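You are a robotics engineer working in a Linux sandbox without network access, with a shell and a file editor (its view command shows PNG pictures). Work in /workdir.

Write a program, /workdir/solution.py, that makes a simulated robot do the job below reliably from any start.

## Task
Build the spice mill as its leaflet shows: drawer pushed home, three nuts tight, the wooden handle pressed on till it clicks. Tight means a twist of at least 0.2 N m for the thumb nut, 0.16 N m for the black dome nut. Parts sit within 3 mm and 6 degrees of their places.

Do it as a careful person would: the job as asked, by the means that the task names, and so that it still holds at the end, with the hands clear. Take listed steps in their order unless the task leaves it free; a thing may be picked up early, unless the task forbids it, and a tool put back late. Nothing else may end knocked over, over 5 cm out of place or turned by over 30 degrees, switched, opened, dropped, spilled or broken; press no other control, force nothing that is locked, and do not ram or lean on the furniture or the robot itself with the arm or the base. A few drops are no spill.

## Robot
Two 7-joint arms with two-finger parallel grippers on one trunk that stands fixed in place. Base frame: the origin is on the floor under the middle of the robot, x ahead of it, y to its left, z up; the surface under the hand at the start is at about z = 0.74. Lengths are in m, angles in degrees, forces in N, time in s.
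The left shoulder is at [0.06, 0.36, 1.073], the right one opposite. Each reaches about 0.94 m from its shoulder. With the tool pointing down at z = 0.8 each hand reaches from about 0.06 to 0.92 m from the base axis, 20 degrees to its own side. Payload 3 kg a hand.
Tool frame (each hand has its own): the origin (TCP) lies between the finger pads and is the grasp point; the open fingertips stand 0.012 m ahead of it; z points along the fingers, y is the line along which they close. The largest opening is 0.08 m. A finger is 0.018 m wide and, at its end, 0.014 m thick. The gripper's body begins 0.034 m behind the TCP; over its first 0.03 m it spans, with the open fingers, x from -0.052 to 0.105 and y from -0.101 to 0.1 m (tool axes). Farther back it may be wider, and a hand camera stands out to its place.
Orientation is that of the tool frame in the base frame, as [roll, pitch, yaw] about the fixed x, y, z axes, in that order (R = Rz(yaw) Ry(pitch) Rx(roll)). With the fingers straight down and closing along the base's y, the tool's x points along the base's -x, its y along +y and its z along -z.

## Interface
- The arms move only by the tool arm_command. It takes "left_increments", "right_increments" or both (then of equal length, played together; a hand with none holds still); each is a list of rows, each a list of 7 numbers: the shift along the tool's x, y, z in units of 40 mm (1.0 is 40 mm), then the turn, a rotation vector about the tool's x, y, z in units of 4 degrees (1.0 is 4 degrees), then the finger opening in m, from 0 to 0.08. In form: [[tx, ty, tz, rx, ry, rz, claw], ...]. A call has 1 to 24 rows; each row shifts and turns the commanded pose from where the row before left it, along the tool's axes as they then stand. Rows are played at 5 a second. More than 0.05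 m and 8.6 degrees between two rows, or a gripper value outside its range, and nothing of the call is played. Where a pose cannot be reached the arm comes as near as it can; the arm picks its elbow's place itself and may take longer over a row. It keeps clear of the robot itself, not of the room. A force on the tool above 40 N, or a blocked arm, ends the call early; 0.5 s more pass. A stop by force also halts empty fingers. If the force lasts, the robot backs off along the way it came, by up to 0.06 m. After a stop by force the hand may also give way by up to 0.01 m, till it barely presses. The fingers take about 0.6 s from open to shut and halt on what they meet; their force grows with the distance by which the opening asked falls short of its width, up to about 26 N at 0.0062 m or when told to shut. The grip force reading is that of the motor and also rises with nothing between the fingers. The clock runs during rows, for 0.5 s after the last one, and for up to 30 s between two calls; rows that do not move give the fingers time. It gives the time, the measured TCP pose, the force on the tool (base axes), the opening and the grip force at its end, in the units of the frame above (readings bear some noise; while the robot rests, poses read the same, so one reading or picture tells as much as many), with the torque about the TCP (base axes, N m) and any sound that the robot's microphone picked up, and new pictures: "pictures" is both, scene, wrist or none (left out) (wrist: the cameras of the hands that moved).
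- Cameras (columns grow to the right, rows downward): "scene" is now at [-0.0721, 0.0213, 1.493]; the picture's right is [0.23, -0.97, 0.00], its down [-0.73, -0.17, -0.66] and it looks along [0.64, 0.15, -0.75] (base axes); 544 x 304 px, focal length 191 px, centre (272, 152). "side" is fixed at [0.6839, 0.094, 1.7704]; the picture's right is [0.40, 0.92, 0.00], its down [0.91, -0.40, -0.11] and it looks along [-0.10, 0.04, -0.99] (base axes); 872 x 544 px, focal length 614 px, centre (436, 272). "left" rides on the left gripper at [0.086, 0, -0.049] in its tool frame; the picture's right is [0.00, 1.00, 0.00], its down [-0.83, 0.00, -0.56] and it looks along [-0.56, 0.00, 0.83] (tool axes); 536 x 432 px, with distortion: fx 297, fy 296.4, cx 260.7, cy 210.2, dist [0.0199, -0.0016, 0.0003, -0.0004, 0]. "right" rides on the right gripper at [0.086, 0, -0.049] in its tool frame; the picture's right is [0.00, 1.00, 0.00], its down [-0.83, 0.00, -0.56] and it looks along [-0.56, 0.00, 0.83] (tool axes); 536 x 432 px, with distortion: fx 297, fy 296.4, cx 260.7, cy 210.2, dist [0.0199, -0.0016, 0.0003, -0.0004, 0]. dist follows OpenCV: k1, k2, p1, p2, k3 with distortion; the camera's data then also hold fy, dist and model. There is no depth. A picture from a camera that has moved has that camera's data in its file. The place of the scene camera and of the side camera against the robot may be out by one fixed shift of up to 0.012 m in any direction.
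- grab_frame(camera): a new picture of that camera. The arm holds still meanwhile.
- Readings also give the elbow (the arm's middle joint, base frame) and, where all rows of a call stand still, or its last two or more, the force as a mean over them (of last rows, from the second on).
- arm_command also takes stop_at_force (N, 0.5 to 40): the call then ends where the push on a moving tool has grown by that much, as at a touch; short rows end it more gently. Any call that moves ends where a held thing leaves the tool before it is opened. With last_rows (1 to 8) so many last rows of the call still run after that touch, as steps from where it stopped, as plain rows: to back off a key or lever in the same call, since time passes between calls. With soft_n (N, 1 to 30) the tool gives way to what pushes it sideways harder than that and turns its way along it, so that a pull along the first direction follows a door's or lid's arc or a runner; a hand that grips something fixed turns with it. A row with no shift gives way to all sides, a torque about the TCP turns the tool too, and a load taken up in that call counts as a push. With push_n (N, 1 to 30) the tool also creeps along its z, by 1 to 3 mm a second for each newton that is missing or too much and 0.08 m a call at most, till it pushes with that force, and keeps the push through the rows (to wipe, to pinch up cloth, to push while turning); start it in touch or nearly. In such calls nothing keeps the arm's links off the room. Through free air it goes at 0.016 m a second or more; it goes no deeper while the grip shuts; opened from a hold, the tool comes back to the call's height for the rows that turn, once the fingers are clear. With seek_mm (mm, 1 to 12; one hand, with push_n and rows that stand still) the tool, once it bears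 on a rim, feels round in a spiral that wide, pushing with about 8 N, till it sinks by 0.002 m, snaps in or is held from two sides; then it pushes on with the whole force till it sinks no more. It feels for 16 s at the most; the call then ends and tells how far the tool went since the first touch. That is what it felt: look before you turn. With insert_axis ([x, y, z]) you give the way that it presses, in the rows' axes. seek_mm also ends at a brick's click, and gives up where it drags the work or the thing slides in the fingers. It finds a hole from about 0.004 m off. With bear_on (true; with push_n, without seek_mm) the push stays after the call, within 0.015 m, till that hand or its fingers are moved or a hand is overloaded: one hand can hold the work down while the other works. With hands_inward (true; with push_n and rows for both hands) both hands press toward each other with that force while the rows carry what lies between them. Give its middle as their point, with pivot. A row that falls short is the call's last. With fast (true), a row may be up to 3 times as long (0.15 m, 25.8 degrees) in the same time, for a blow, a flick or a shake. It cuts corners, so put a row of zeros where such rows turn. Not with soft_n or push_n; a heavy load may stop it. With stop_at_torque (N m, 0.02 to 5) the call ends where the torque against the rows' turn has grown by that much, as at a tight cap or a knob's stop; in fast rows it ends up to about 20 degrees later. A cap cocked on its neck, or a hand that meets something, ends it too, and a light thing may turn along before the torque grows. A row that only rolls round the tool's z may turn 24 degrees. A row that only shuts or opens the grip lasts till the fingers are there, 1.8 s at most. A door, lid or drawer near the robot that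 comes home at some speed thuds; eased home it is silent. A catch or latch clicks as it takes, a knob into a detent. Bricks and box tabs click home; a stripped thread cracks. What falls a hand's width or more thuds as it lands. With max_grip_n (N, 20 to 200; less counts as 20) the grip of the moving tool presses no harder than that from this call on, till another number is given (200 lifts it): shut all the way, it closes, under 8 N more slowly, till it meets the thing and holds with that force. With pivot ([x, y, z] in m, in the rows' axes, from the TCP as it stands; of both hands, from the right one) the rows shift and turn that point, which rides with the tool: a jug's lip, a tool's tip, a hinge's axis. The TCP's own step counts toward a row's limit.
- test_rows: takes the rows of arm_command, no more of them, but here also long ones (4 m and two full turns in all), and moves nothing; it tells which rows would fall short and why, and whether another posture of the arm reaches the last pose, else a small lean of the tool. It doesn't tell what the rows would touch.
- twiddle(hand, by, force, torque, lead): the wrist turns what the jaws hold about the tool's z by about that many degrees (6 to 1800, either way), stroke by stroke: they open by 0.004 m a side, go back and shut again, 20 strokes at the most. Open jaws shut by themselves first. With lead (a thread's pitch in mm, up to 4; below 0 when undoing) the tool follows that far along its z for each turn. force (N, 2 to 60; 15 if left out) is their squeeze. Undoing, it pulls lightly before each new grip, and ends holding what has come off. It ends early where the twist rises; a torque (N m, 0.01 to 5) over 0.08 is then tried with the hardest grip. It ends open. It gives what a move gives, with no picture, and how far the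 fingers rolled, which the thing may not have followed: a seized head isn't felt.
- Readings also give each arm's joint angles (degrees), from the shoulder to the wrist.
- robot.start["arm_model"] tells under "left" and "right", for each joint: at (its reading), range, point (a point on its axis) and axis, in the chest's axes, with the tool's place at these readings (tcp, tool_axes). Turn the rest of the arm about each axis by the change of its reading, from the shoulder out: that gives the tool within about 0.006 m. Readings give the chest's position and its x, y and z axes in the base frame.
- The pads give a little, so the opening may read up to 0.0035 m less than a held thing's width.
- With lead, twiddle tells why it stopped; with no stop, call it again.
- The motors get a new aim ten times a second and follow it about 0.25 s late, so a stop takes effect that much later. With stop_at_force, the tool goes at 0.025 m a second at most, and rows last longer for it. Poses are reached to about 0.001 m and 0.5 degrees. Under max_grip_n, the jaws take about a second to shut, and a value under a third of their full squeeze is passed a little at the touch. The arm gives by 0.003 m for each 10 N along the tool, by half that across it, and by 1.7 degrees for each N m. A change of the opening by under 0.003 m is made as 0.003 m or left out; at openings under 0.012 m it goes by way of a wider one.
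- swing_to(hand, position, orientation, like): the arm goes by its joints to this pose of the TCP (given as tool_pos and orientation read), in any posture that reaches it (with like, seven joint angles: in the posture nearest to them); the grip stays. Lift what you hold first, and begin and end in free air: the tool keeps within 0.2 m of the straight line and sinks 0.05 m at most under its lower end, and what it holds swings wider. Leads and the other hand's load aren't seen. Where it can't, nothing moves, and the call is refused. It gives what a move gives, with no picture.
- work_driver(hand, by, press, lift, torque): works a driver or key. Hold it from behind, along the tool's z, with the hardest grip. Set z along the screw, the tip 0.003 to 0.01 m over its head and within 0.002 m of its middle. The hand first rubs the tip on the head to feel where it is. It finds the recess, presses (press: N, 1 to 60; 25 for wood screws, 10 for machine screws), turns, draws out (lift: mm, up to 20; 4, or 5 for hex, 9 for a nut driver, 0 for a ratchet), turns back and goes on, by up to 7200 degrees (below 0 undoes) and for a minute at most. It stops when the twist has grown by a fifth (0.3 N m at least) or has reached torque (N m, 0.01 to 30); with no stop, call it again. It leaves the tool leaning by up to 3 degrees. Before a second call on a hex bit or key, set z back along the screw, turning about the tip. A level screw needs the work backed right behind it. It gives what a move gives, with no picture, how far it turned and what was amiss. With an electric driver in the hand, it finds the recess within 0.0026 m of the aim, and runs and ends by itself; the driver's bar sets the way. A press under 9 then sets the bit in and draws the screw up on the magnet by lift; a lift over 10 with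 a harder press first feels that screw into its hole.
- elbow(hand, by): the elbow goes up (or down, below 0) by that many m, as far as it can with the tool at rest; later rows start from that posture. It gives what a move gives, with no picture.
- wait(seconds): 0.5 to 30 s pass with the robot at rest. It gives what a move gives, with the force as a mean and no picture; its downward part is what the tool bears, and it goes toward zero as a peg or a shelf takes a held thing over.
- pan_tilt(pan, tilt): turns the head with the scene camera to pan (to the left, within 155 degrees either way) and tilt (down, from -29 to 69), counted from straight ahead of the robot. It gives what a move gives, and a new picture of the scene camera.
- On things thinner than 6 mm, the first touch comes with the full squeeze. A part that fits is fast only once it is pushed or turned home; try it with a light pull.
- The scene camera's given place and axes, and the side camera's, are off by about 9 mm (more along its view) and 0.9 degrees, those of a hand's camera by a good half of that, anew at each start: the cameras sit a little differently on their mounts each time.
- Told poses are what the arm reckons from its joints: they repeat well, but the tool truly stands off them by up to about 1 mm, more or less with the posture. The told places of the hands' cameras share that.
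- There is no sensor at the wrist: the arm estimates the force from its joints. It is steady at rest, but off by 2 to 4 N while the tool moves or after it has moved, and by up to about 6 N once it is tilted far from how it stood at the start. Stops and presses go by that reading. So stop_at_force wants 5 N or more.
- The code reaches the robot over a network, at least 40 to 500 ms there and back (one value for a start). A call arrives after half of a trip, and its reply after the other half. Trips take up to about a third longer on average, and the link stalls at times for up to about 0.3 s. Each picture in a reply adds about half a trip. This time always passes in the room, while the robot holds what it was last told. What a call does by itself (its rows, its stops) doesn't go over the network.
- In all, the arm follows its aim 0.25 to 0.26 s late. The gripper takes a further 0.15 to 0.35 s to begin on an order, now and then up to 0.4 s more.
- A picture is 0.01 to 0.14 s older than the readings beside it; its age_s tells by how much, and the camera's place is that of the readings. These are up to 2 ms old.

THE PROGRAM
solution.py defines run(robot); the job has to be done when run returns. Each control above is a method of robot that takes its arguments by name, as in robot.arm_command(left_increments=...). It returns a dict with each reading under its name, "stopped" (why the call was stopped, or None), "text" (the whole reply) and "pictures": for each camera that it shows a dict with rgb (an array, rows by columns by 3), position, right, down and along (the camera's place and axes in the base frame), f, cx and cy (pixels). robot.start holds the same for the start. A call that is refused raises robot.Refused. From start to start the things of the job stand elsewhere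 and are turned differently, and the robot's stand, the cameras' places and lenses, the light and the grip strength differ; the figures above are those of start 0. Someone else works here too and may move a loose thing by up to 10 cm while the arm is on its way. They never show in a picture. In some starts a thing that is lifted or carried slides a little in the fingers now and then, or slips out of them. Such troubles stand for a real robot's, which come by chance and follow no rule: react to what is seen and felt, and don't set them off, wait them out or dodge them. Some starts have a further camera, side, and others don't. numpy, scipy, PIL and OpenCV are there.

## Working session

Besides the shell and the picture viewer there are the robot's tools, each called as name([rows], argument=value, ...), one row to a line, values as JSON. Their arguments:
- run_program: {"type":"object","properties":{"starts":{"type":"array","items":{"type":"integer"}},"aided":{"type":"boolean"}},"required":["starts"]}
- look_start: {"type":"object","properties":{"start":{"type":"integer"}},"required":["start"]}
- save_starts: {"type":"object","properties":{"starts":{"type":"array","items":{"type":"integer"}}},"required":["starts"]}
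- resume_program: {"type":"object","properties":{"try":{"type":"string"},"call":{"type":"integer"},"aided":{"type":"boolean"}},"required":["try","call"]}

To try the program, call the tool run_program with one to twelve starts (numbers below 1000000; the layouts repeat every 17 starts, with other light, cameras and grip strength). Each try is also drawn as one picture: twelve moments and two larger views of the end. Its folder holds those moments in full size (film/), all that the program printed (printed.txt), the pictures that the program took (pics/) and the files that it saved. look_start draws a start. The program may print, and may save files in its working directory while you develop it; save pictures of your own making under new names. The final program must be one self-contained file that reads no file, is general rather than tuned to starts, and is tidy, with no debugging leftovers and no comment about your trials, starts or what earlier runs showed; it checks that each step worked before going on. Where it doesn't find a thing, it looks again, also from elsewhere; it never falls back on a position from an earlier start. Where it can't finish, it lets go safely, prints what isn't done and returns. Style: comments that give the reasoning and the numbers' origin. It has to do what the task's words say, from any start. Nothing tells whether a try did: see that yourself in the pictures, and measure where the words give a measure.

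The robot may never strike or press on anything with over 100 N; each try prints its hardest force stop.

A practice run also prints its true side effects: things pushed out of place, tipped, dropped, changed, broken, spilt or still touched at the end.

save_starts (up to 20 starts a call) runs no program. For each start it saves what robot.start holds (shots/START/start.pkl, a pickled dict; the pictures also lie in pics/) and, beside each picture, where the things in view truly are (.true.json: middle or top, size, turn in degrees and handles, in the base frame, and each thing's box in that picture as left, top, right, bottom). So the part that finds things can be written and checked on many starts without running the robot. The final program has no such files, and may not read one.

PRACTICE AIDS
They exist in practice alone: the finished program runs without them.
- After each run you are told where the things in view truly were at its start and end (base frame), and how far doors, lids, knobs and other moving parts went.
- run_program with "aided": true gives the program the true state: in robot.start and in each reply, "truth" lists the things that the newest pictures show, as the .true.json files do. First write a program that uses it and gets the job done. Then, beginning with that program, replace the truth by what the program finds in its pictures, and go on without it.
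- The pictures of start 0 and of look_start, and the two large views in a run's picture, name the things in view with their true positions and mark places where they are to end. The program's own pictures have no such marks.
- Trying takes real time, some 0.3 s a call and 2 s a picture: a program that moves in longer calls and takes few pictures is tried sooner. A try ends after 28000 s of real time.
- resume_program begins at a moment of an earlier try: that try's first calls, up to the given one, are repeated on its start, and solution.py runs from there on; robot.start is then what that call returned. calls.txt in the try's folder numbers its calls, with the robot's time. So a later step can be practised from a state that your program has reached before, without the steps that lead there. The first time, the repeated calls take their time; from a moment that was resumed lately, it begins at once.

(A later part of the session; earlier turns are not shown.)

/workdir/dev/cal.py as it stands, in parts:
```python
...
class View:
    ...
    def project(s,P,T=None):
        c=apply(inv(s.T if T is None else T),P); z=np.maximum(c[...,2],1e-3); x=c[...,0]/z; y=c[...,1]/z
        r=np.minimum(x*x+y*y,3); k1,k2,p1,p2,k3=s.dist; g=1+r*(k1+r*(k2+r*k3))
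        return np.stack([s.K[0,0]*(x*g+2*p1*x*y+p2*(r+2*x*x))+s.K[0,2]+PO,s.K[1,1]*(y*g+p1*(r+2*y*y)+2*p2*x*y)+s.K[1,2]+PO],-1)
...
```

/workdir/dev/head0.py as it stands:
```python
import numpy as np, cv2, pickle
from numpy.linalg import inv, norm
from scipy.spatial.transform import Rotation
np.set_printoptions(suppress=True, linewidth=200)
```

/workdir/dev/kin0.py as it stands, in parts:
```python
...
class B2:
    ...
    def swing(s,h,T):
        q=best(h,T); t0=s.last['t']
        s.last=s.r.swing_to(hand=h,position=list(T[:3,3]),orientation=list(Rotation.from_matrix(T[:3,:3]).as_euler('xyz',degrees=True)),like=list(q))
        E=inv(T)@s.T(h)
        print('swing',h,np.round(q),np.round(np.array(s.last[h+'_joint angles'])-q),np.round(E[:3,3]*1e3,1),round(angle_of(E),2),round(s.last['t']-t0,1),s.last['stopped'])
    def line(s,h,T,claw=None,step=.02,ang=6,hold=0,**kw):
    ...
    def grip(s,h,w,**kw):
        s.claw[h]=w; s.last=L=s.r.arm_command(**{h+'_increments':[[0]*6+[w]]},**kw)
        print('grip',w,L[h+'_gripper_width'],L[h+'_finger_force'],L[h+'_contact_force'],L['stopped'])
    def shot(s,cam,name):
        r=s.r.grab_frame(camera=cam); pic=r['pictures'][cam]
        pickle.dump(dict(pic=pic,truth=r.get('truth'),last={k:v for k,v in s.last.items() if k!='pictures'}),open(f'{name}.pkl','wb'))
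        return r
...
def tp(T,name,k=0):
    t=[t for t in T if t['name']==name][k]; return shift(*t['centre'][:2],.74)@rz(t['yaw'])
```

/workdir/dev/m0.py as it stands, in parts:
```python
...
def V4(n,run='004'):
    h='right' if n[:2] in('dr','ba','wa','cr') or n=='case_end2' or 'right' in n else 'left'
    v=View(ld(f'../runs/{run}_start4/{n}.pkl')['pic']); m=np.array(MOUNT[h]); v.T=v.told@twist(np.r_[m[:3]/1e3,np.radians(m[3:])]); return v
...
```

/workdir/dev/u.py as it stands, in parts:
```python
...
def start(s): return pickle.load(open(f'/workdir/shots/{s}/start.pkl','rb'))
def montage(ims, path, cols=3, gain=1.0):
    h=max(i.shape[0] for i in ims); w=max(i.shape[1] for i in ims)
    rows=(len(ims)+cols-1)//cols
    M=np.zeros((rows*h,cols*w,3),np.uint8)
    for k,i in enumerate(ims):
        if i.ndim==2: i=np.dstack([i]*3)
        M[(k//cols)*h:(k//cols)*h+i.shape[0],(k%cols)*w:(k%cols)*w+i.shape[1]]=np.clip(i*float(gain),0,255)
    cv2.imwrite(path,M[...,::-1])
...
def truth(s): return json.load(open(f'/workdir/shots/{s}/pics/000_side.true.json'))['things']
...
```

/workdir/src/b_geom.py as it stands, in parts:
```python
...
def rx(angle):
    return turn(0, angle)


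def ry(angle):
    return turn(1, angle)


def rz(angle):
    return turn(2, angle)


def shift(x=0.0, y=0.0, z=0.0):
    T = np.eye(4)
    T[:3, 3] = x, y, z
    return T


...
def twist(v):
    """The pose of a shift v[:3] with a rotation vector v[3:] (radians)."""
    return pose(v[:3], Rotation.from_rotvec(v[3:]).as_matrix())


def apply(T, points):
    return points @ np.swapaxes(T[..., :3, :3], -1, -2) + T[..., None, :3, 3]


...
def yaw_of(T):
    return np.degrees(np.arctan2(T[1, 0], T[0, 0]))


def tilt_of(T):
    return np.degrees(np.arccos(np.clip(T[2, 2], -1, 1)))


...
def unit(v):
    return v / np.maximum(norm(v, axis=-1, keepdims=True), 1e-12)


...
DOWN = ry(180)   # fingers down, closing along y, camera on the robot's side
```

View /workdir/pics/a.png

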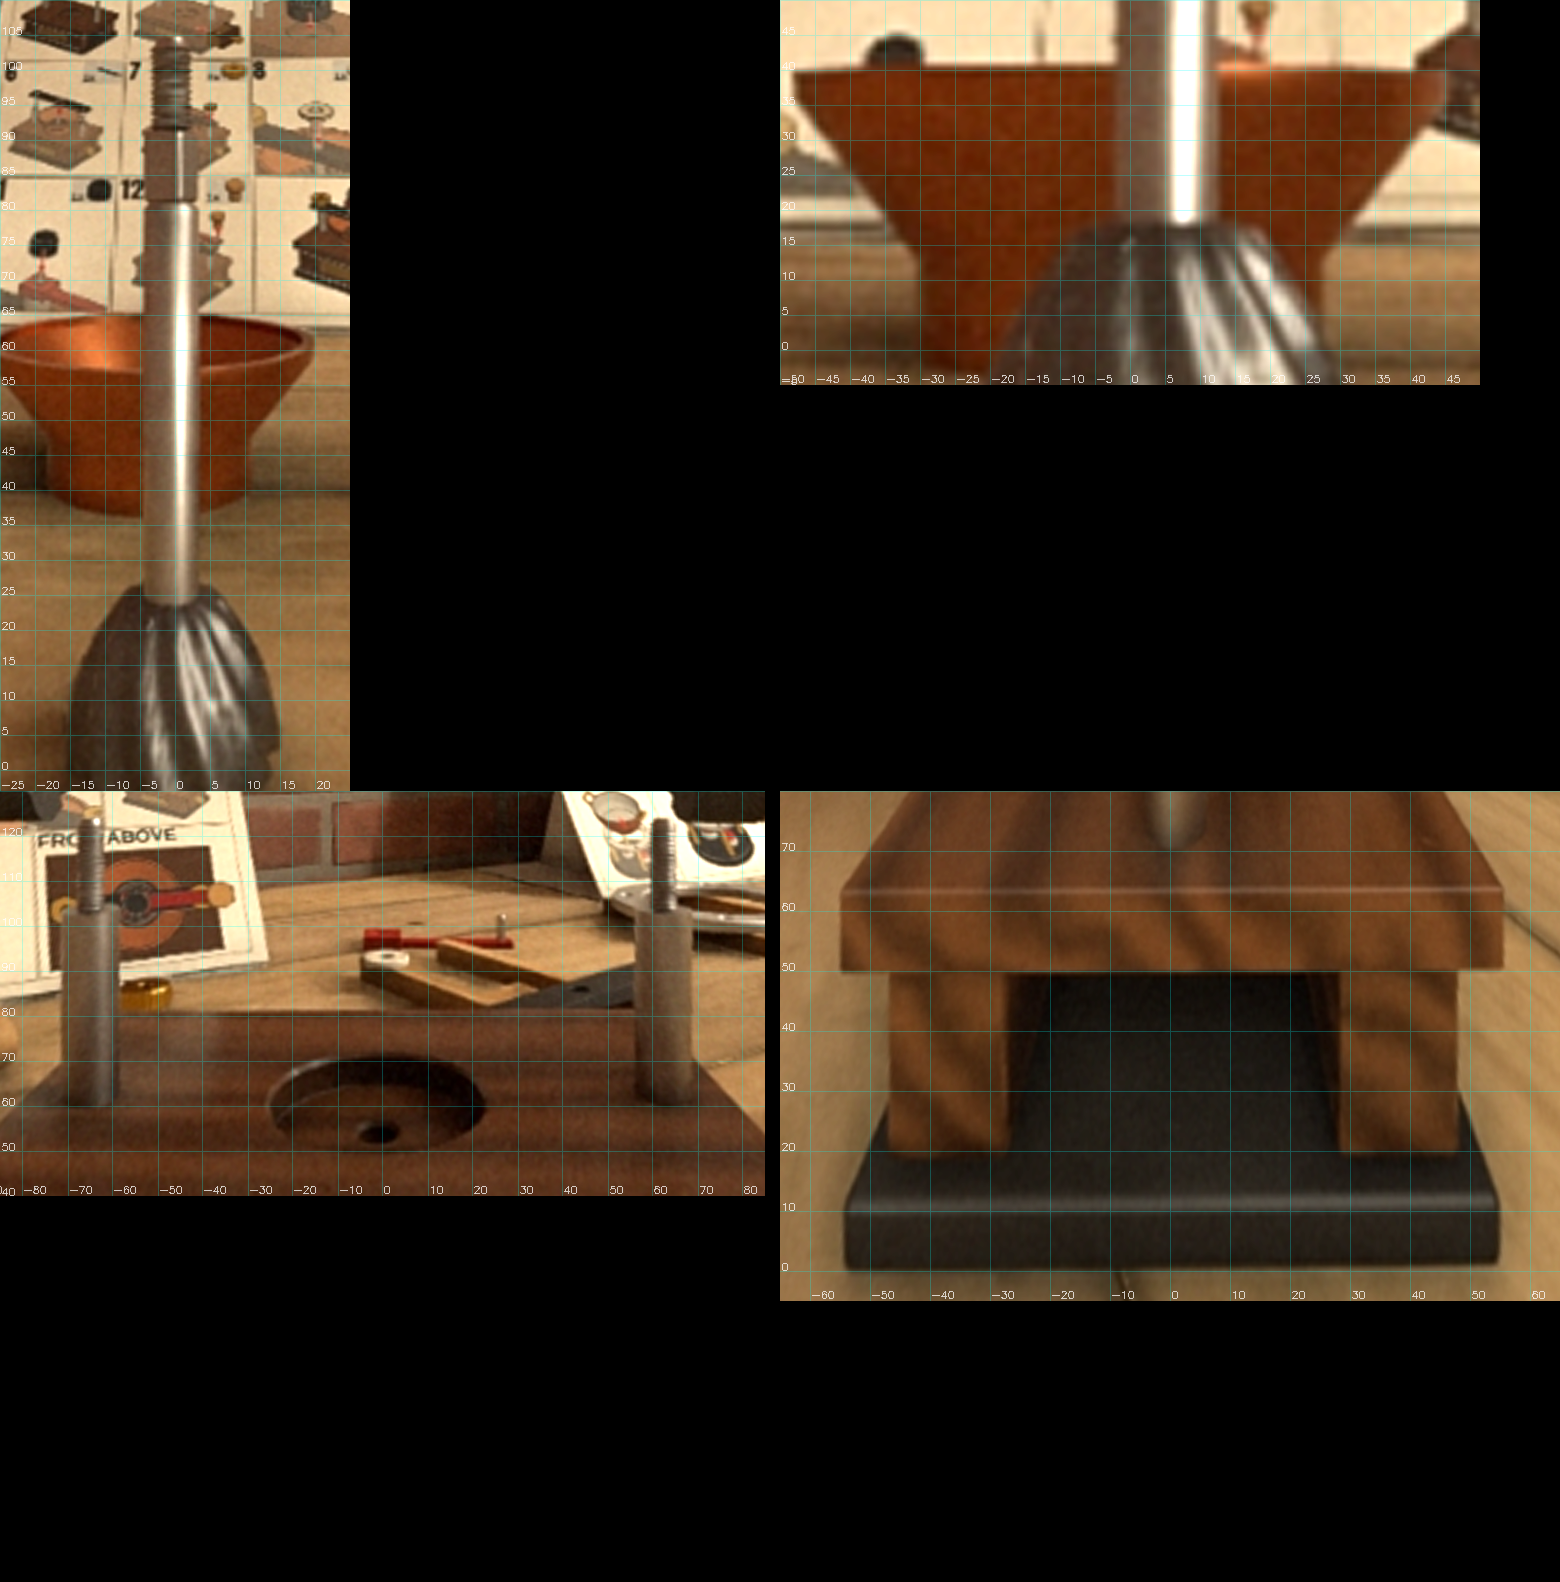

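```bash
cd /workdir/src; cat > c_shape.py <<'E'
# ---------------------------------------------------------------------------
# Shapes.  They are written in mm and serve both for finding a thing in a
# picture (edges, colours) and for keeping clear of it (distances).
# ---------------------------------------------------------------------------

def spread(a, b, step):
    """Evenly spaced points along the line from a to b."""
    n = max(1, int(round(norm(np.subtract(b, a)) / step)))
    return a + np.multiply.outer((np.arange(n) + 0.5) / n, np.subtract(b, a))


class Box:
    def __init__(self, x, y, z, colour=None):
        self.low, self.high = np.array([x, y, z], float).T * MM
        self.colour = colour

    def distance(self, p):
        d = np.maximum(self.low - p, p - self.high)
        return norm(np.maximum(d, 0), axis=-1) + np.minimum(d.max(-1), 0)

    def edges(self, step):
        """Rows of a point and the edge's direction there."""
        rows = []
        for axis in range(3):
            for side in product((False, True), repeat=2):
                a = np.where(np.insert(side, axis, False), self.high, self.low)
                b = np.where(np.insert(side, axis, True), self.high, self.low)
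                rows += [np.r_[p, unit(b - a)] for p in spread(a, b, step)]
        return np.array(rows)

    def skin(self, step):
        """Rows of a point, the outward normal and whether it is curved."""
        rows = []
        for axis, out in product(range(3), (-1, 1)):
            ticks = [spread([a], [b], step)[:, 0] for a, b in zip(self.low, self.high)]
            ticks[axis] = [self.high[axis] if out > 0 else self.low[axis]]
            rows += [np.r_[p, out * np.eye(3)[axis], 0] for p in product(*ticks)]
        return np.array(rows)


class Lathe:
    """A closed (radius, height) outline, counter-clockwise, turned about z."""

    def __init__(self, outline, colour=None, at=np.eye(4)):
        self.corners = np.array(outline, float) * MM
        self.sides = np.roll(self.corners, -1, 0) - self.corners
        self.colour, self.at = colour, at
        r, z = self.corners[:, 0].max(), self.corners[:, 1]
        hull = apply(at, np.array(list(product((-r, r), (-r, r), (z.min(), z.max())))))
        self.low, self.high = hull.min(0), hull.max(0)

    def distance(self, p):
        p = (p - self.at[:3, 3]) @ self.at[:3, :3]
        r, z = np.hypot(p[..., 0], p[..., 1]), p[..., 2]
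        nearest, inside = np.full(r.shape, np.inf), np.zeros(r.shape, bool)
        for (r0, z0), (dr, dz) in zip(self.corners, self.sides):
            if r0 == 0 and dr == 0:
                continue
            t = np.clip(((r - r0) * dr + (z - z0) * dz) / (dr * dr + dz * dz), 0, 1)
            nearest = np.minimum(nearest, np.hypot(r - r0 - t * dr, z - z0 - t * dz))
            if dz:
                inside ^= ((z > z0) != (z > z0 + dz)) & (r < r0 + (z - z0) * dr / dz)
        return np.where(inside, -nearest, nearest)

    def ring(self, r, z, direction, count):
        R = (self.at @ rz((np.arange(count) + 0.5) * 360 / count))[:, :3]
        return np.c_[R @ [r, 0, z, 1], R @ np.r_[direction, 0]]

    def edges(self, step):
        way = unit(self.sides)
        sharp = (way * np.roll(way, 1, 0)).sum(1) < np.cos(np.radians(32))
        return np.vstack([self.ring(r, z, [0, 1, 0], max(16, int(2 * np.pi * r / step)))
                          for r, z in self.corners[sharp] if r > 0])

    def skin(self, step, count=None):
        rows = [self.ring(r, z, unit(np.array([side[1], 0, -side[0]])),
                          count or max(4, int(2 * np.pi * r / step)))
                for corner, side in zip(self.corners, self.sides)
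                for r, z in spread(corner, corner + side, step) if r > 0]
        rows = np.vstack(rows)
        return np.c_[rows, np.abs(rows[:, 3:] @ self.at[:3, 2]) < 0.95]


def rod(radius, z0, z1, colour=None, at=np.eye(4)):
    return Lathe([(0, z0), (radius, z0), (radius, z1), (0, z1)], colour, at)


def tube(bore, radius, z0, z1, colour):
    return Lathe([(bore, z0), (radius, z0), (radius, z1), (bore, z1)], colour)


class Shape:
    """Solids less cuts, with sample points on the edges and on the skin."""

    def __init__(self, solids, cuts=(), step=2):
        self.solids, self.cuts, self.step = solids, cuts, step * MM
        self.low = np.min([s.low for s in solids], 0)
        self.high = np.max([s.high for s in solids], 0)
        self.middle, self.radius = (self.low + self.high) / 2, norm(self.high - self.low) / 2

    def distance(self, p, within=0.03):
        """Signed distance of points; all that is farther reads as `within`."""
        d = np.full(p.shape[:-1], within)
        for solid in self.solids:
            near = ((p > solid.low - within) & (p < solid.high + within)).all(-1)
            if near.any():
                d[near] = np.minimum(d[near], solid.distance(p[near]))
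        for cut in self.cuts:
            near = ((p > cut.low) & (p < cut.high)).all(-1)
            if near.any():
                d[near] = np.maximum(d[near], -cut.distance(p[near]))
        return d

    @cached_property
    def edges(self):
        """Of the eight points round a real edge, an odd number of pairs is solid."""
        rows = np.vstack([s.edges(self.step) for s in [*self.solids, *self.cuts]])
        u = unit(np.cross(rows[:, 3:], [0.31, 0.53, 0.79]))
        v = np.cross(rows[:, 3:], u)
        a = np.radians(np.arange(0, 360, 7.5))[:, None, None]
        solid = (self.distance(rows[:, :3] + 0.2 * MM * (np.cos(a) * u + np.sin(a) * v), MM) < 0).mean(0)
        return rows[(solid > 0.05) & (solid < 0.95) & (np.abs(solid - 0.5) > 0.06)]

    def exposed(self, rows):
        out = 0.2 * MM * rows[:, 3:6]
        return (self.distance(rows[:, :3] + out, MM) > 0) & (self.distance(rows[:, :3] - out, MM) < 0)

    @cached_property
    def curved(self):
        """Points and normals all round the curved faces, for their outlines."""
        rows = [s.skin(self.step, 60) for s in self.solids if isinstance(s, Lathe)]
        rows = np.vstack(rows + [np.zeros((0, 7))])
        return rows[(rows[:, 6] > 0) & self.exposed(rows), :6]

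    @cached_property
    def skin(self):
        """Rows of a point, its normal and the number of its colour."""
        rows = []
        for solid in self.solids:
            rows.append(solid.skin(2 * self.step))
            rows[-1][:, 6] = list(COLOURS).index(solid.colour) if solid.colour else -1
        rows = np.vstack(rows)
        return rows[self.exposed(rows)]
E
cat > ../dev/parts0.py <<'E'
MM=.001
from itertools import product
from functools import cached_property
COLOURS=dict.fromkeys('walnut black steel iron copper brass nylon red beech'.split())
E
cat > ../dev/fit0.py <<'E'
from m0 import *
exec(open('parts0.py').read()); exec(open('../src/c_shape.py').read())
def visible(P,eye,things):
    d=eye-P; L=norm(d,axis=1,keepdims=True); d=d/L; ok=np.ones(len(P),bool)
    t=np.r_[.8,1.5,np.arange(2.5,20,1.5),np.arange(20,150,3)]*MM
    Q=P[:,None]+d[:,None]*t[:,None]
    for sh,T in things: ok&=(sh.distance(apply(inv(T),Q.reshape(-1,3)),.1*MM).reshape(len(P),-1)>-.03*MM).all(1)
    return ok
def samples(sh,T,v):
    eye=apply(inv(T),v.T[None,:3,3])[0]
    c=sh.curved; w=unit(eye-c[:,:3]); k=np.abs((w*c[:,3:]).sum(1))<.0524*norm(np.cross(w,c[:,3:]),axis=1)
    rows=np.vstack([sh.edges,np.c_[c[k,:3],unit(np.cross(w[k],c[k,3:]))]])
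    return rows[visible(rows[:,:3],eye,[(sh,np.eye(4))])]
def overlay(v,sh,T,S=4,size=500):
    r=samples(sh,T,v); uv=v.project(apply(T,r[:,:3])); c=(uv.min(0)+uv.max(0))/2; S=size/(np.ptp(uv,axis=0).max()+20)
    M=np.array([[S,0,size/2-S*c[0]],[0,S,size/2-S*c[1]]]); im=np.clip(cv2.warpAffine(v.rgb,M,(size,size),flags=cv2.INTER_CUBIC)*1.5,0,255).astype(np.uint8)
    for p in uv@M[:,:2].T+M[:,2]: cv2.circle(im,tuple(np.round(p*16).astype(int)),14,(0,255,255),-1,shift=4)
    return im[::-1,::-1].copy()
def peaks(v,sh,T,L):
    r=samples(sh,T,v); P=apply(T,r[:,:3]); uv=v.project(P); t=v.project(P+r[:,3:]@T[:3,:3].T*1e-4)-uv
    k=(norm(t,axis=1)>.04)&(uv>8).all(1)&(uv<[527,423]).all(1); uv,t=uv[k],unit(t[k]); n=t[:,::-1]*[1,-1]
    s=np.arange(-L-1,L+1.01,.25); im=cv2.GaussianBlur(v.rgb.astype(np.float32),(0,0),.7)
    p=sum(cv2.remap(im,(uv[:,None]+n[:,None]*s[:,None]+t[:,None]*o).astype(np.float32),None,cv2.INTER_CUBIC) for o in(-1.5,0,1.5))/3
    g=norm(p[:,6:]-p[:,:-6],axis=2)/(p[:,3:-3].mean(2)+30); s=s[3:-3]
    j=np.argmax(g*np.exp(-.5*(s/L)**2),1); ii=np.arange(len(j)); ok=(g[ii,j]>.08)&(j>0)&(j<len(s)-1)
    return np.flatnonzero(k)[ok],(uv+n*s[j][:,None])[ok],n[ok],np.minimum(g[ii,j],.3)[ok]/.3
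def measure(make,dims,T,views,dof=(0,1),Ls=(5,4,3,2,2,1.5),free=None):
    names=list(dims) if free is None else free; dims=dict(dims)
    for L in Ls:
        sh=make(**dims); A=[];b=[]
        for v in views:
            r=samples(sh,T,v); k,uv,n,w=peaks(v,sh,T,L); P=r[k,:3]; u0=v.project(apply(T,P)); e=((uv-u0)*n).sum(1); J=[]
            for a in dof: J.append(((v.project(apply(shift(*T[:3,3])@twist(np.eye(6)[a]*(1e-5 if a<3 else 1e-4))@shift(*-T[:3,3])@T,P))-u0)*n).sum(1)/.01)
            from scipy.spatial import cKDTree
            for nm in names:
                s2=make(**{**dims,nm:dims[nm]+.002}); allp=np.vstack([s2.edges[:,:3],s2.curved[:,:3]]); d,i=cKDTree(allp).query(P)
                J.append(np.where(d<1e-5,((v.project(apply(T,allp[i]))-u0)*n).sum(1)/.002,0))
            w=w/np.sqrt(1+(e/(L/3))**2); A.append(np.array(J).T*w[:,None]); b.append(e*w)
        A=np.vstack(A); b=np.concatenate(b); x=np.linalg.solve(A.T@A+np.eye(A.shape[1])*2,A.T@b)
        d=np.zeros(6); d[list(dof)]=x[:len(dof)]; T=shift(*T[:3,3])@twist(d*[1e-3,1e-3,1e-3,1e-2,1e-2,1e-2])@shift(*-T[:3,3])@T
        for nm,y in zip(names,x[len(dof):]): dims[nm]+=y
    print(make.__name__,np.round(T[:3,3]*1e3,1),round(yaw_of(T),1),round(tilt_of(T),1),{k:round(float(y),2) for k,y in dims.items()},round(float(np.median(np.abs(b))),2))
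    return [overlay(v,make(**dims),T,size=400) for v in views]
E
cd ../dev; cat > m1.py <<'E'
from fit0 import *
def case(L,W,h,top0,bl,bw,bh,wl,ww,op,px,pr,ph,sr,rr,rd,hr):
    return Shape([Box((-L,L),(-W,W),(top0,h)),Box((-bl,bl),(-bw,bw),(0,bh)),Box((-wl,wl),(-ww,ww),(bh,top0))]+[Lathe([(0,h),(pr,h),(pr,ph),(sr,ph),(sr,123),(sr-1.5,125),(0,125)],at=shift(s*px*MM)) for s in(1,-1)],
      [Box((-40,90),(-op,op),(bh,top0)),rod(rr,rd,h),rod(hr,50,rd)],step=3)
def ring(R,r,h): return Shape([tube(r,R,0,h,None)])
def hopper(n,nh,R,h0,h,ri,hi,r2,h2): return Shape([Lathe([(23.5,0),(n,0),(n,nh),(R,h0),(R,h),(ri,h),(ri,hi),(r2,h2),(r2,13)])],step=3)
def nut(R,h,h0,n,b): return Shape([Lathe([(b,0),(n,0),(n,h0),(R,h0),(R,h),(b,h)])])
def bar(L,W,h,hx,r,rc): return Shape([Box((-L,L),(-W,W),(0,h))],[rod(rc,0,h)]+[rod(r,0,h,at=shift(s*hx*MM)) for s in(1,-1)])
def washer(R,r,h): return Shape([tube(r,R,0,h,None)])
def drawer(x0,x1,x2,w,h,t,fw,fh,k0,k1,kr,nr,kz,tf): return Shape([Box((x0,x1),(-w,w),(0,h)),Box((x1,x2),(-fw,fw),(0,fh)),Lathe([(0,x2),(nr,x2),(nr,k0),(kr,k0),(kr,k1),(0,k1)],at=shift(z=kz*MM)@ry(90))],[Box((x0+t,x1-tf),(t-w,w-t),(3,h))],step=3)
def crank(a,h,s,L,w,z0,z1,px,pr,ph): return Shape([Box((-a,a),(-a,a),(0,h)),Box((a,L),(-w,w),(z0,z1)),rod(pr,z1,ph,at=shift(px*MM))],[Box((-s,s),(-s,s),(0,h))])
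def handle(r,h0,R,h1,h2,r3,b): return Shape([Lathe([(b,0),(r,0),(r,h0),(R,h1),(R,h2),(R-1.2,h2+3),(r3,35.3),(0,36),(0,14),(b,14)])])
P=lambda x,y,a=0,z=.74: shift(x,y,z)@rz(a)
V=lambda *n:[V4(x) if not x.startswith('cal') and x!='sp_low' else V4(x,'005') for x in n]
ims=[]
ims+=measure(case,dict(L=78,W=55,h=64,top0=50,bl=78,bw=55,bh=12,wl=70,ww=48,op=28,px=64,pr=6.2,ph=103,sr=3,rr=23.7,rd=58,hr=4.5),P(.484,.02,-120),V('case_top','case_side','case_end','case_end2'),(0,1,5))
ims+=measure(ring,dict(R=23,r=17,h=22),P(.623,.046),V('ring_top','ring_side'))
ims+=measure(hopper,dict(n=28.5,nh=13,R=46,h0=38,h=40,ri=42.5,hi=38,r2=22,h2=17),P(.569,.223),V('hop_top','hop_side','sp_side'))
ims+=measure(nut,dict(R=13.4,h=15,h0=4,n=8,b=3.3),P(.642,.329),V('tn_top','tn_side'))
ims+=measure(bar,dict(L=76,W=11,h=8,hx=64,r=4,rc=5),P(.616,-.161,-81,.754),V('bar_top','bar_side'),(0,1,5))
ims+=measure(washer,dict(R=13,r=4.7,h=4),P(.725,-.115,0,.754),V('wa_side','cr_top'))[:1]
ims+=measure(drawer,dict(x0=-64.5,x1=40,x2=46,w=27,h=35,t=3.5,fw=28,fh=36,k0=55,k1=64.5,kr=7.5,nr=4,kz=18,tf=4),P(.44,-.174,-59),V('dr_top','dr_side'),(0,1,5),free='x0 x1 x2 w h t fw fh k0 kr nr kz tf'.split())
ims+=measure(crank,dict(a=12,h=10,s=3.5,L=91,w=8,z0=0,z1=5,px=84,pr=3,ph=22),P(.784,-.188,-120)@shift(-.0395),V('cr_side','cr_top'),(0,1,5))
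ims+=measure(handle,dict(r=9,h0=19,R=14,h1=23,h2=31,r3=9,b=3.2),P(.702,.098,118,.753)@ry(78)@shift(z=-.018),V('hd_side','hd_side2'),(0,1,2,3,4,5))
montage(ims,'../pics/a.png',5)
E
time python3 m1.py
```

```text
case [483.7  21.1 740. ] -119.6 0.0 {'L': 78.03, 'W': 55.2, 'h': 62.4, 'top0': 49.07, 'bl': 78.32, 'bw': 55.17, 'bh': 11.96, 'wl': 72.8, 'ww': 47.59, 'op': 30.05, 'px': 63.23, 'pr': 5.94, 'ph': 103.82, 'sr': 2.7, 'rr': 23.35, 'rd': 61.73, 'hr': 4.24} 0.22
ring [623.2  46.3 740. ] 0.0 0.0 {'R': 22.69, 'r': 16.93, 'h': 20.92} 0.22
hopper [568.3 224.  740. ] 0.0 0.0 {'n': 29.78, 'nh': 14.48, 'R': 46.17, 'h0': 39.05, 'h': 39.04, 'ri': 42.87, 'hi': 38.87, 'r2': 21.92, 'h2': 15.17} 0.22
nut [641.4 329.9 740. ] 0.0 0.0 {'R': 13.31, 'h': 13.73, 'h0': 3.95, 'n': 8.78, 'b': 2.97} 0.19
bar [ 615.5 -162.4  754. ] -81.6 0.0 {'L': 75.97, 'W': 10.91, 'h': 7.37, 'hx': 63.48, 'r': 3.93, 'rc': 4.59} 0.17
washer [ 724.6 -115.9  754. ] 0.0 0.0 {'R': 13.13, 'r': 4.31, 'h': 3.12} 0.22
drawer [ 439.8 -174.4  740. ] -59.0 0.0 {'x0': -63.33, 'x1': 38.02, 'x2': 44.38, 'w': 27.72, 'h': 35.08, 't': 3.52, 'fw': 27.47, 'fh': 35.52, 'k0': 55.57, 'k1': 64.5, 'kr': 8.61, 'nr': 3.91, 'kz': 17.69, 'tf': 3.16} 0.22
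crank [ 802.8 -154.9  740. ] -119.9 0.0 {'a': 11.96, 'h': 9.27, 's': 3.0, 'L': 90.47, 'w': 6.9, 'z0': 0.25, 'z1': 4.13, 'px': 83.3, 'pr': 3.0, 'ph': 22.18} 0.21
handle [710.   82.7 749.1] 118.0 76.8 {'r': 10.4, 'h0': 18.16, 'R': 13.95, 'h1': 22.38, 'h2': 32.0, 'r3': 10.21, 'b': 3.2} 0.19
real	0m30.736s
user	0m33.229s
sys	0m0.880s
```

View /workdir/pics/a.png

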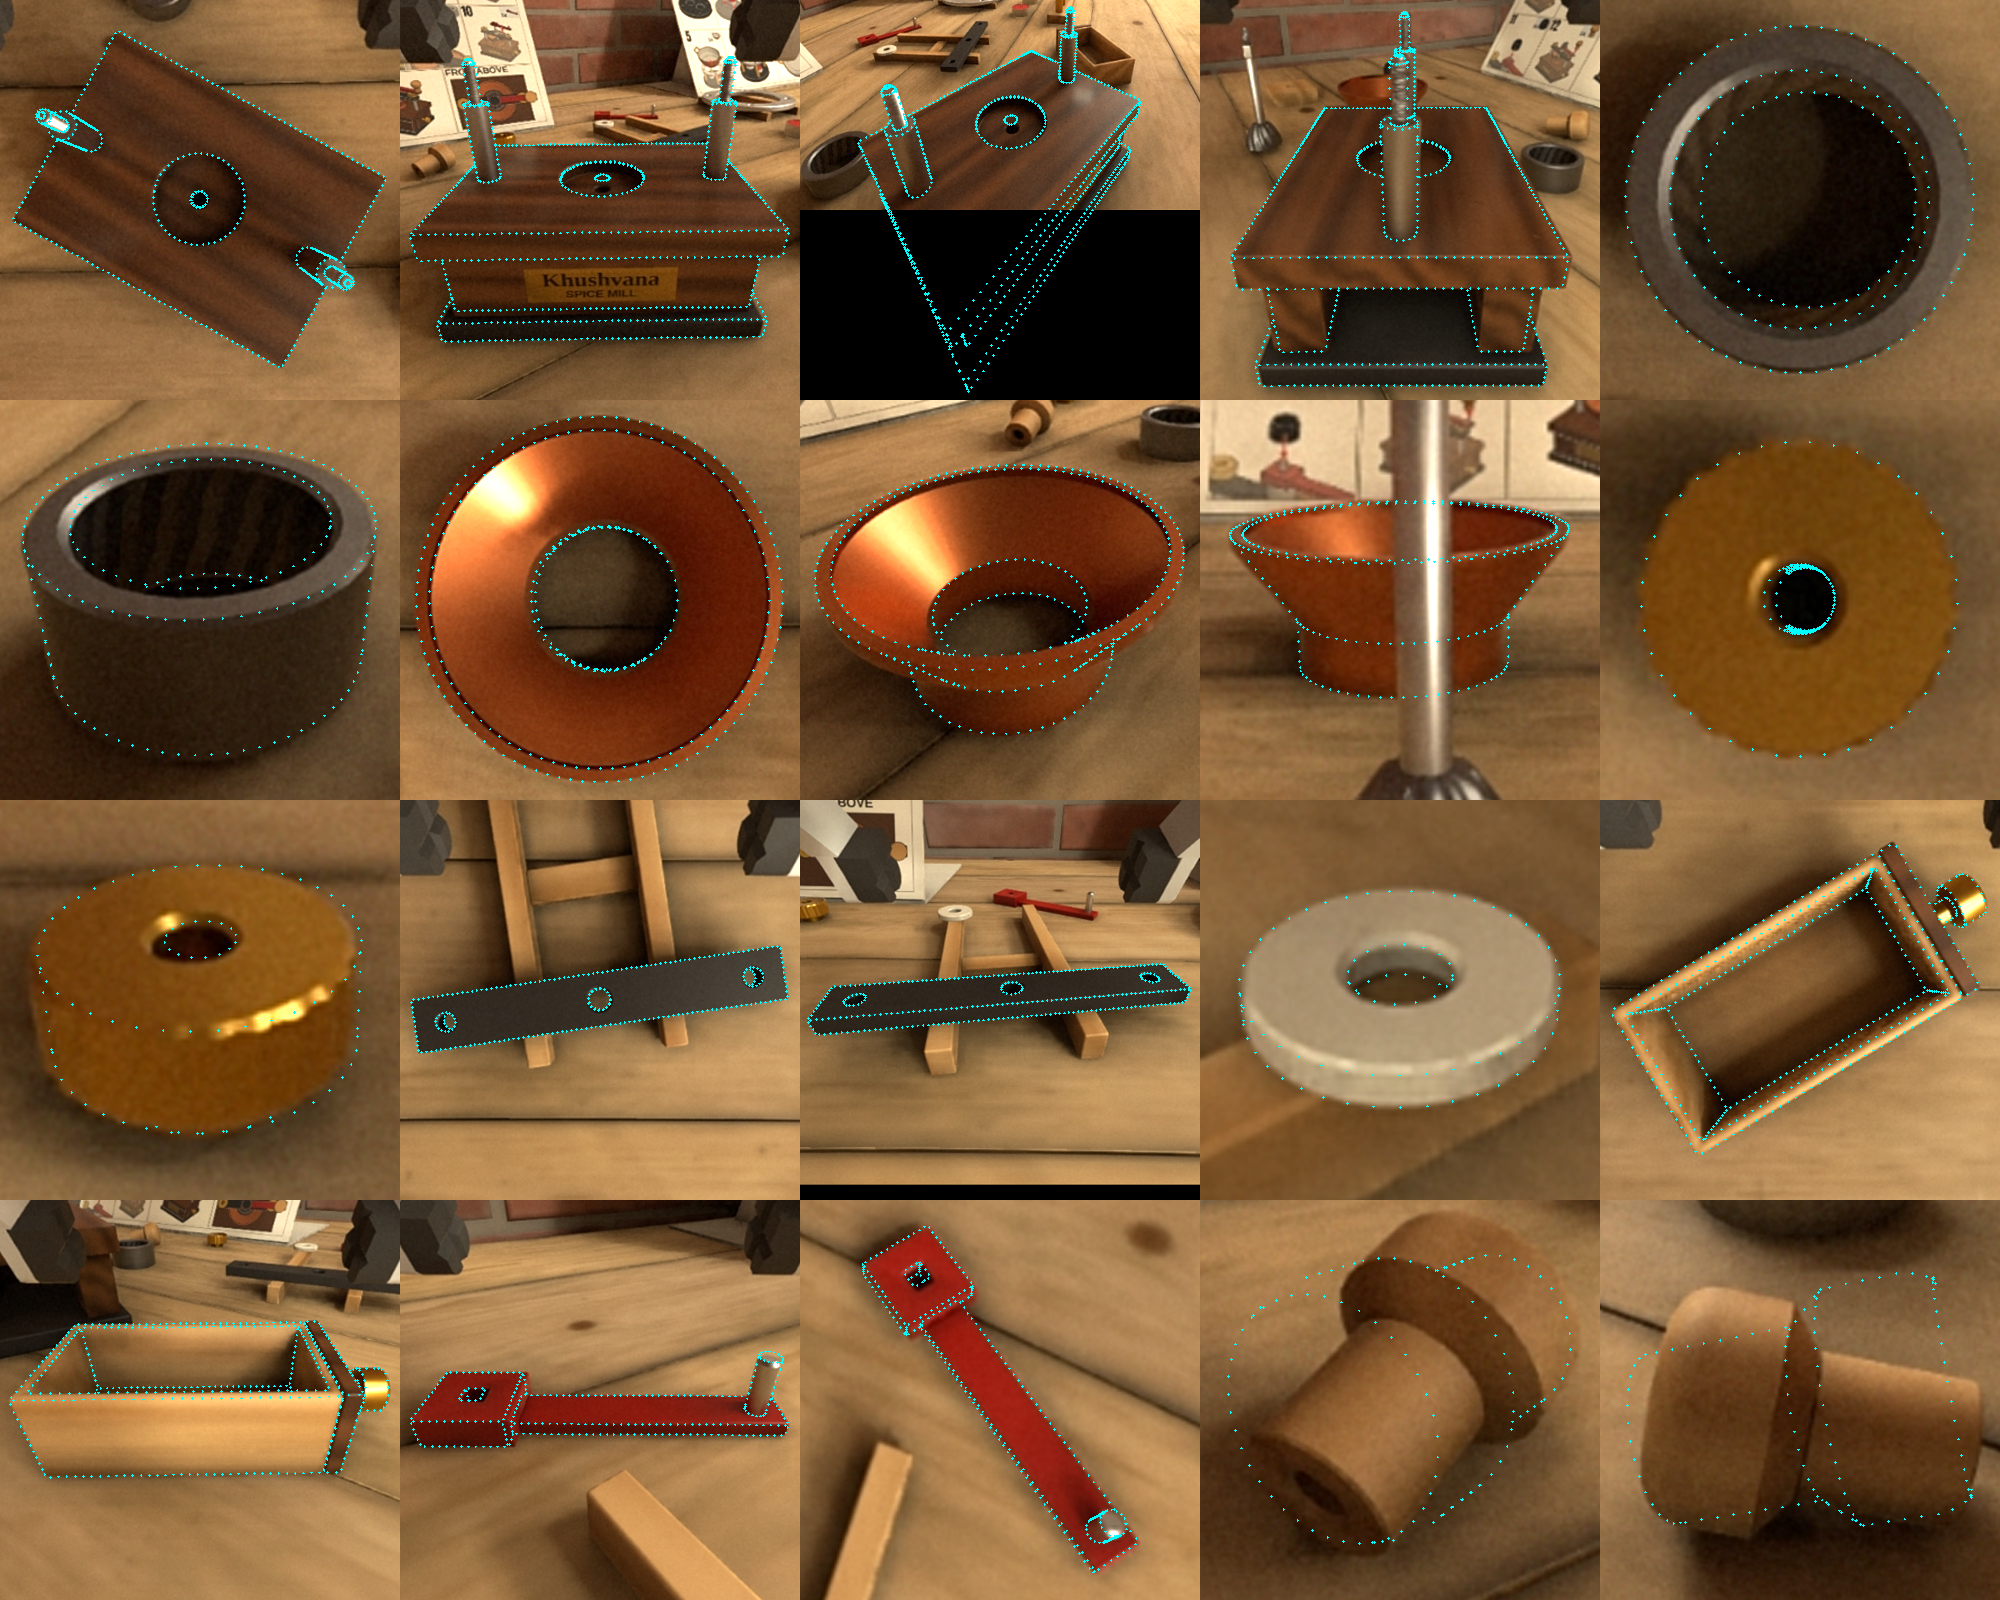

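```bash
cd /workdir/dev
cat > t3.py <<'E'
def show(b,h,*names):
    r=b.r.grab_frame(camera='side')
    for t in r['truth']:
        if t['name'] in names: print('   TRUE',t['name'],t['centre'],t['yaw'],t['tilt'])
def run(robot):
    b=B2(robot); TR=robot.start['truth']
    C=tp(TR,'mill case')
    G=C@shift(.064,0,.095)@rz(90)@DOWN
    b.swing('right',shift(z=.08)@G); b.grip('right',.03); b.line('right',G,hold=2); b.grip('right',0); 
    print(robot.wait(seconds=1)['right_contact_force'])
    for z in (.004,.01,.02,.04):
        b.line('right',shift(z=z)@G,step=.003,hold=3); show(b,'right','mill case')
    b.shot('right','lift')
    G2=shift(-.09,.03,0)@G@rz(-50)
    b.line('right',shift(z=.04)@G2,step=.008,ang=4,hold=2); show(b,'right','mill case')
    b.line('right',G2,step=.003,hold=2,stop_at_force=10); show(b,'right','mill case')
    b.grip('right',.03); b.line('right',shift(z=.1)@b.T('right')); show(b,'right','mill case')
    b.swing('right',shift(.4,-.4,1.1)@DOWN)
    H=shift(*tp(TR,'copper hopper')[:3,3])
    for tilt,r,z in ((0,.0445,.0485),(20,.0435,.0425),(30,.043,.040)):
        G=H@shift(0,-r,z)@rx(tilt)@DOWN
        print('tilt',tilt)
        b.swing('left',shift(z=.1)@G); b.grip('left',.02); b.line('left',G@shift(z=-.03),hold=1); b.line('left',G,step=.005,hold=2,stop_at_force=8); b.grip('left',0); show(b,'left','copper hopper')
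        b.line('left',shift(z=.05)@G,step=.005,hold=2); show(b,'left','copper hopper'); b.shot('left',f'hop{tilt}')
        b.line('left',shift(z=.001)@G,step=.005,hold=2,stop_at_force=8); b.grip('left',.02); b.line('left',G@shift(z=-.03)); b.line('left',shift(z=.1)@G)
        r=b.r.grab_frame(camera='left'); H=shift(*tp(r['truth'],'copper hopper')[:3,3])
E
cat head0.py ../src/b_geom.py kin0.py t3.py > ../solution.py
```

```text
(no output)
```

run_program(starts=[4], aided=true)

```text
start 4: the program ran to its end; ended at 106 s after 64 calls; force stops 0; side effects: none; picture: runs/006_start4/film.png
truly, at the start (base frame, m): mill case middle [0.484, 0.02, 0.802], turned -120.0 degrees; mill drawer middle [0.44, -0.174, 0.758], turned -59.0 degrees; grinding ring middle [0.623, 0.046, 0.751], turned -143.0 degrees; mill spindle middle [0.445, 0.212, 0.792], turned -26.0 degrees; copper hopper middle [0.569, 0.223, 0.76], turned -116.0 degrees; bridge bar middle [0.616, -0.161, 0.758], turned -81.0 degrees; nylon washer middle [0.725, -0.115, 0.756], turned -81.0 degrees; steel collar middle [0.724, 0.455, 0.748], turned -14.0 degrees; red crank middle [0.784, -0.188, 0.751], turned -120.0 degrees; thumb nut middle [0.642, 0.329, 0.747], turned -89.0 degrees; thumb nut middle [0.75, 0.015, 0.747], turned -37.0 degrees; black dome nut middle [0.67, 0.402, 0.751], turned -59.0 degrees; wooden crank handle middle [0.702, 0.098, 0.753], turned 118.0 degrees; spindle holder middle [0.505, 0.35, 0.749], turned -90.0 degrees; brass post middle [0.5, -0.319, 0.787], turned -90.0 degrees; mill parts rest middle [0.67, -0.153, 0.747], turned -81.0 degrees
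truly, at the end (base frame, m): mill case middle [0.342, 0.046, 0.802], turned -68.0 degrees; mill drawer middle [0.44, -0.174, 0.758], turned -59.0 degrees; grinding ring middle [0.623, 0.046, 0.751], turned -143.0 degrees; mill spindle middle [0.445, 0.212, 0.792], turned -26.0 degrees; copper hopper middle [0.572, 0.213, 0.76], turned -116.0 degrees; bridge bar middle [0.616, -0.161, 0.758], turned -81.0 degrees; nylon washer middle [0.725, -0.115, 0.756], turned -81.0 degrees; steel collar middle [0.724, 0.455, 0.748], turned -14.0 degrees; red crank middle [0.784, -0.188, 0.751], turned -120.0 degrees; thumb nut middle [0.642, 0.329, 0.747], turned -89.0 degrees; thumb nut middle [0.75, 0.015, 0.747], turned -37.0 degrees; black dome nut middle [0.67, 0.402, 0.751], turned -59.0 degrees; wooden crank handle middle [0.702, 0.098, 0.753], turned 118.0 degrees; spindle holder middle [0.505, 0.35, 0.749], turned -90.0 degrees; spice mill leaflet middle [0.893, 0.14, 0.873], turned -91.0 degrees; brass post middle [0.5, -0.407, 0.787], turned -90.0 degrees
0.] [-0.1  0.5  0.2] 0.14 2.4 None
grip 0.02 0.0199 0.1 [-1.5, -3.1, -1.6] None
line left [18.9, 28.5, 4.9, 120.1, -30.8, 44.4, 48.1] [-0.3 -0.2 -0.1] 0.41 [0.2, -1.0, 1.4] [0.08, 0.08, -0.1] 0.0199 0.1 None
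line left [18.6, 31.6, 3.8, 120.3, -32.2, 40.7, 48.8] [-0.6  0.  -0.3] 0.14 [-0.8, -2.4, 0.5] [0.26, -0.09, -0.15] 0.0199 0.0 None
grip 0 0.0076 42.4 [0.2, 0.7, 2.7] None
   TRUE copper hopper [0.572, 0.227, 0.761] -117.0 1
line left [17.6, 25.0, 5.1, 122.2, -29.4, 44.7, 45.6] [ 0.6 -0.3  1.4] 0.41 [0.9, -0.4, -5.4] [0.18, 0.16, -0.17] 0.0058 41.4 None
   TRUE copper hopper [0.571, 0.221, 0.798] -119.0 17
line left [18.2, 29.0, 4.1, 121.3, -31.0, 41.9, 47.4] [ -0.1   6.6 -16. ] 0.41 [-0.2, -1.4, -2.3] [0.22, -0.13, -0.23] 0.0058 42.1 stopped in row 8 (left hand): the force on the tool changed by as much as was asked; the commanded pose now lies on the row's line, as far along as the tool got
grip 0.02 0.0199 0.4 [-0.4, -1.9, -0.8] None
line left [19.3, 28.1, 4.5, 120.6, -30.8, 43.6, 48.3] [ 0.1  0.2 -0.6] 0.41 [0.9, 1.0, -2.8] [0.04, 0.1, -0.31] 0.0199 0.1 None
line left [17.6, 19.1, 5.8, 122.4, -26.8, 50.1, 42.7] [-0.1  0.4  1.1] 0.1 [1.1, -1.8, -3.0] [0.31, 0.11, -0.16] 0.0199 0.1 None
tilt 30
swing left [ 24.  23.   3. 117. -33.  60.  49.] [-1. -0.  1.  0. -0. -0.  0.] [ 0.  -0.2 -0. ] 0.33 2.1 None
grip 0.02 0.0199 0.1 [0.2, -1.0, 0.1] None
line left [24.3, 32.4, 3.9, 114.1, -35.4, 54.4, 54.3] [ 0.   0.6 -0.2] 0.22 [0.6, -1.5, 0.5] [0.24, 0.09, -0.17] 0.0199 0.1 None
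line left [23.9, 34.9, 2.7, 114.8, -37.3, 51.0, 55.1] [ 0.4 -0.5  0.1] 0.36 [-0.4, -2.0, 0.7] [0.21, -0.1, -0.18] 0.0199 0.1 None
grip 0 0.0063 42.2 [-0.5, -0.9, 2.9] None
   TRUE copper hopper [0.571, 0.216, 0.761] -116.0 1
line left [23.4, 28.7, 3.6, 116.5, -34.9, 54.9, 52.4] [ 0.5 -1.   1.6] 0.36 [0.1, -0.5, -1.1] [0.05, -0.01, -0.22] 0.0058 41.8 None
   TRUE copper hopper [0.571, 0.214, 0.803] -116.0 7
line left [24.4, 34.5, 2.4, 114.3, -36.8, 52.3, 55.1] [-1.4  1.9 -4.7] 0.46 [1.7, -1.3, -0.1] [0.21, 0.1, -0.14] 0.0058 42.1 stopped in row 11 (left hand): the force on the tool changed by as much as was asked; the commanded pose now lies on the row's line, as far along as the tool got
grip 0.02 0.0199 0.0 [-0.2, -1.6, -1.2] None
line left [24.8, 32.3, 3.4, 114.2, -35.2, 54.4, 54.3] [ 0.5  0.7 -0.6] 0.22 [0.9, 0.3, -1.3] [0.14, 0.01, -0.24] 0.0199 0.0 None
line left [23.4, 22.9, 4.1, 116.9, -32.6, 59.7, 48.9] [-0.5 -0.1  0.6] 0.28 [0.3, 0.0, -2.0] [0.09, 0.04, -0.27] 0.0199 0.0 None
```

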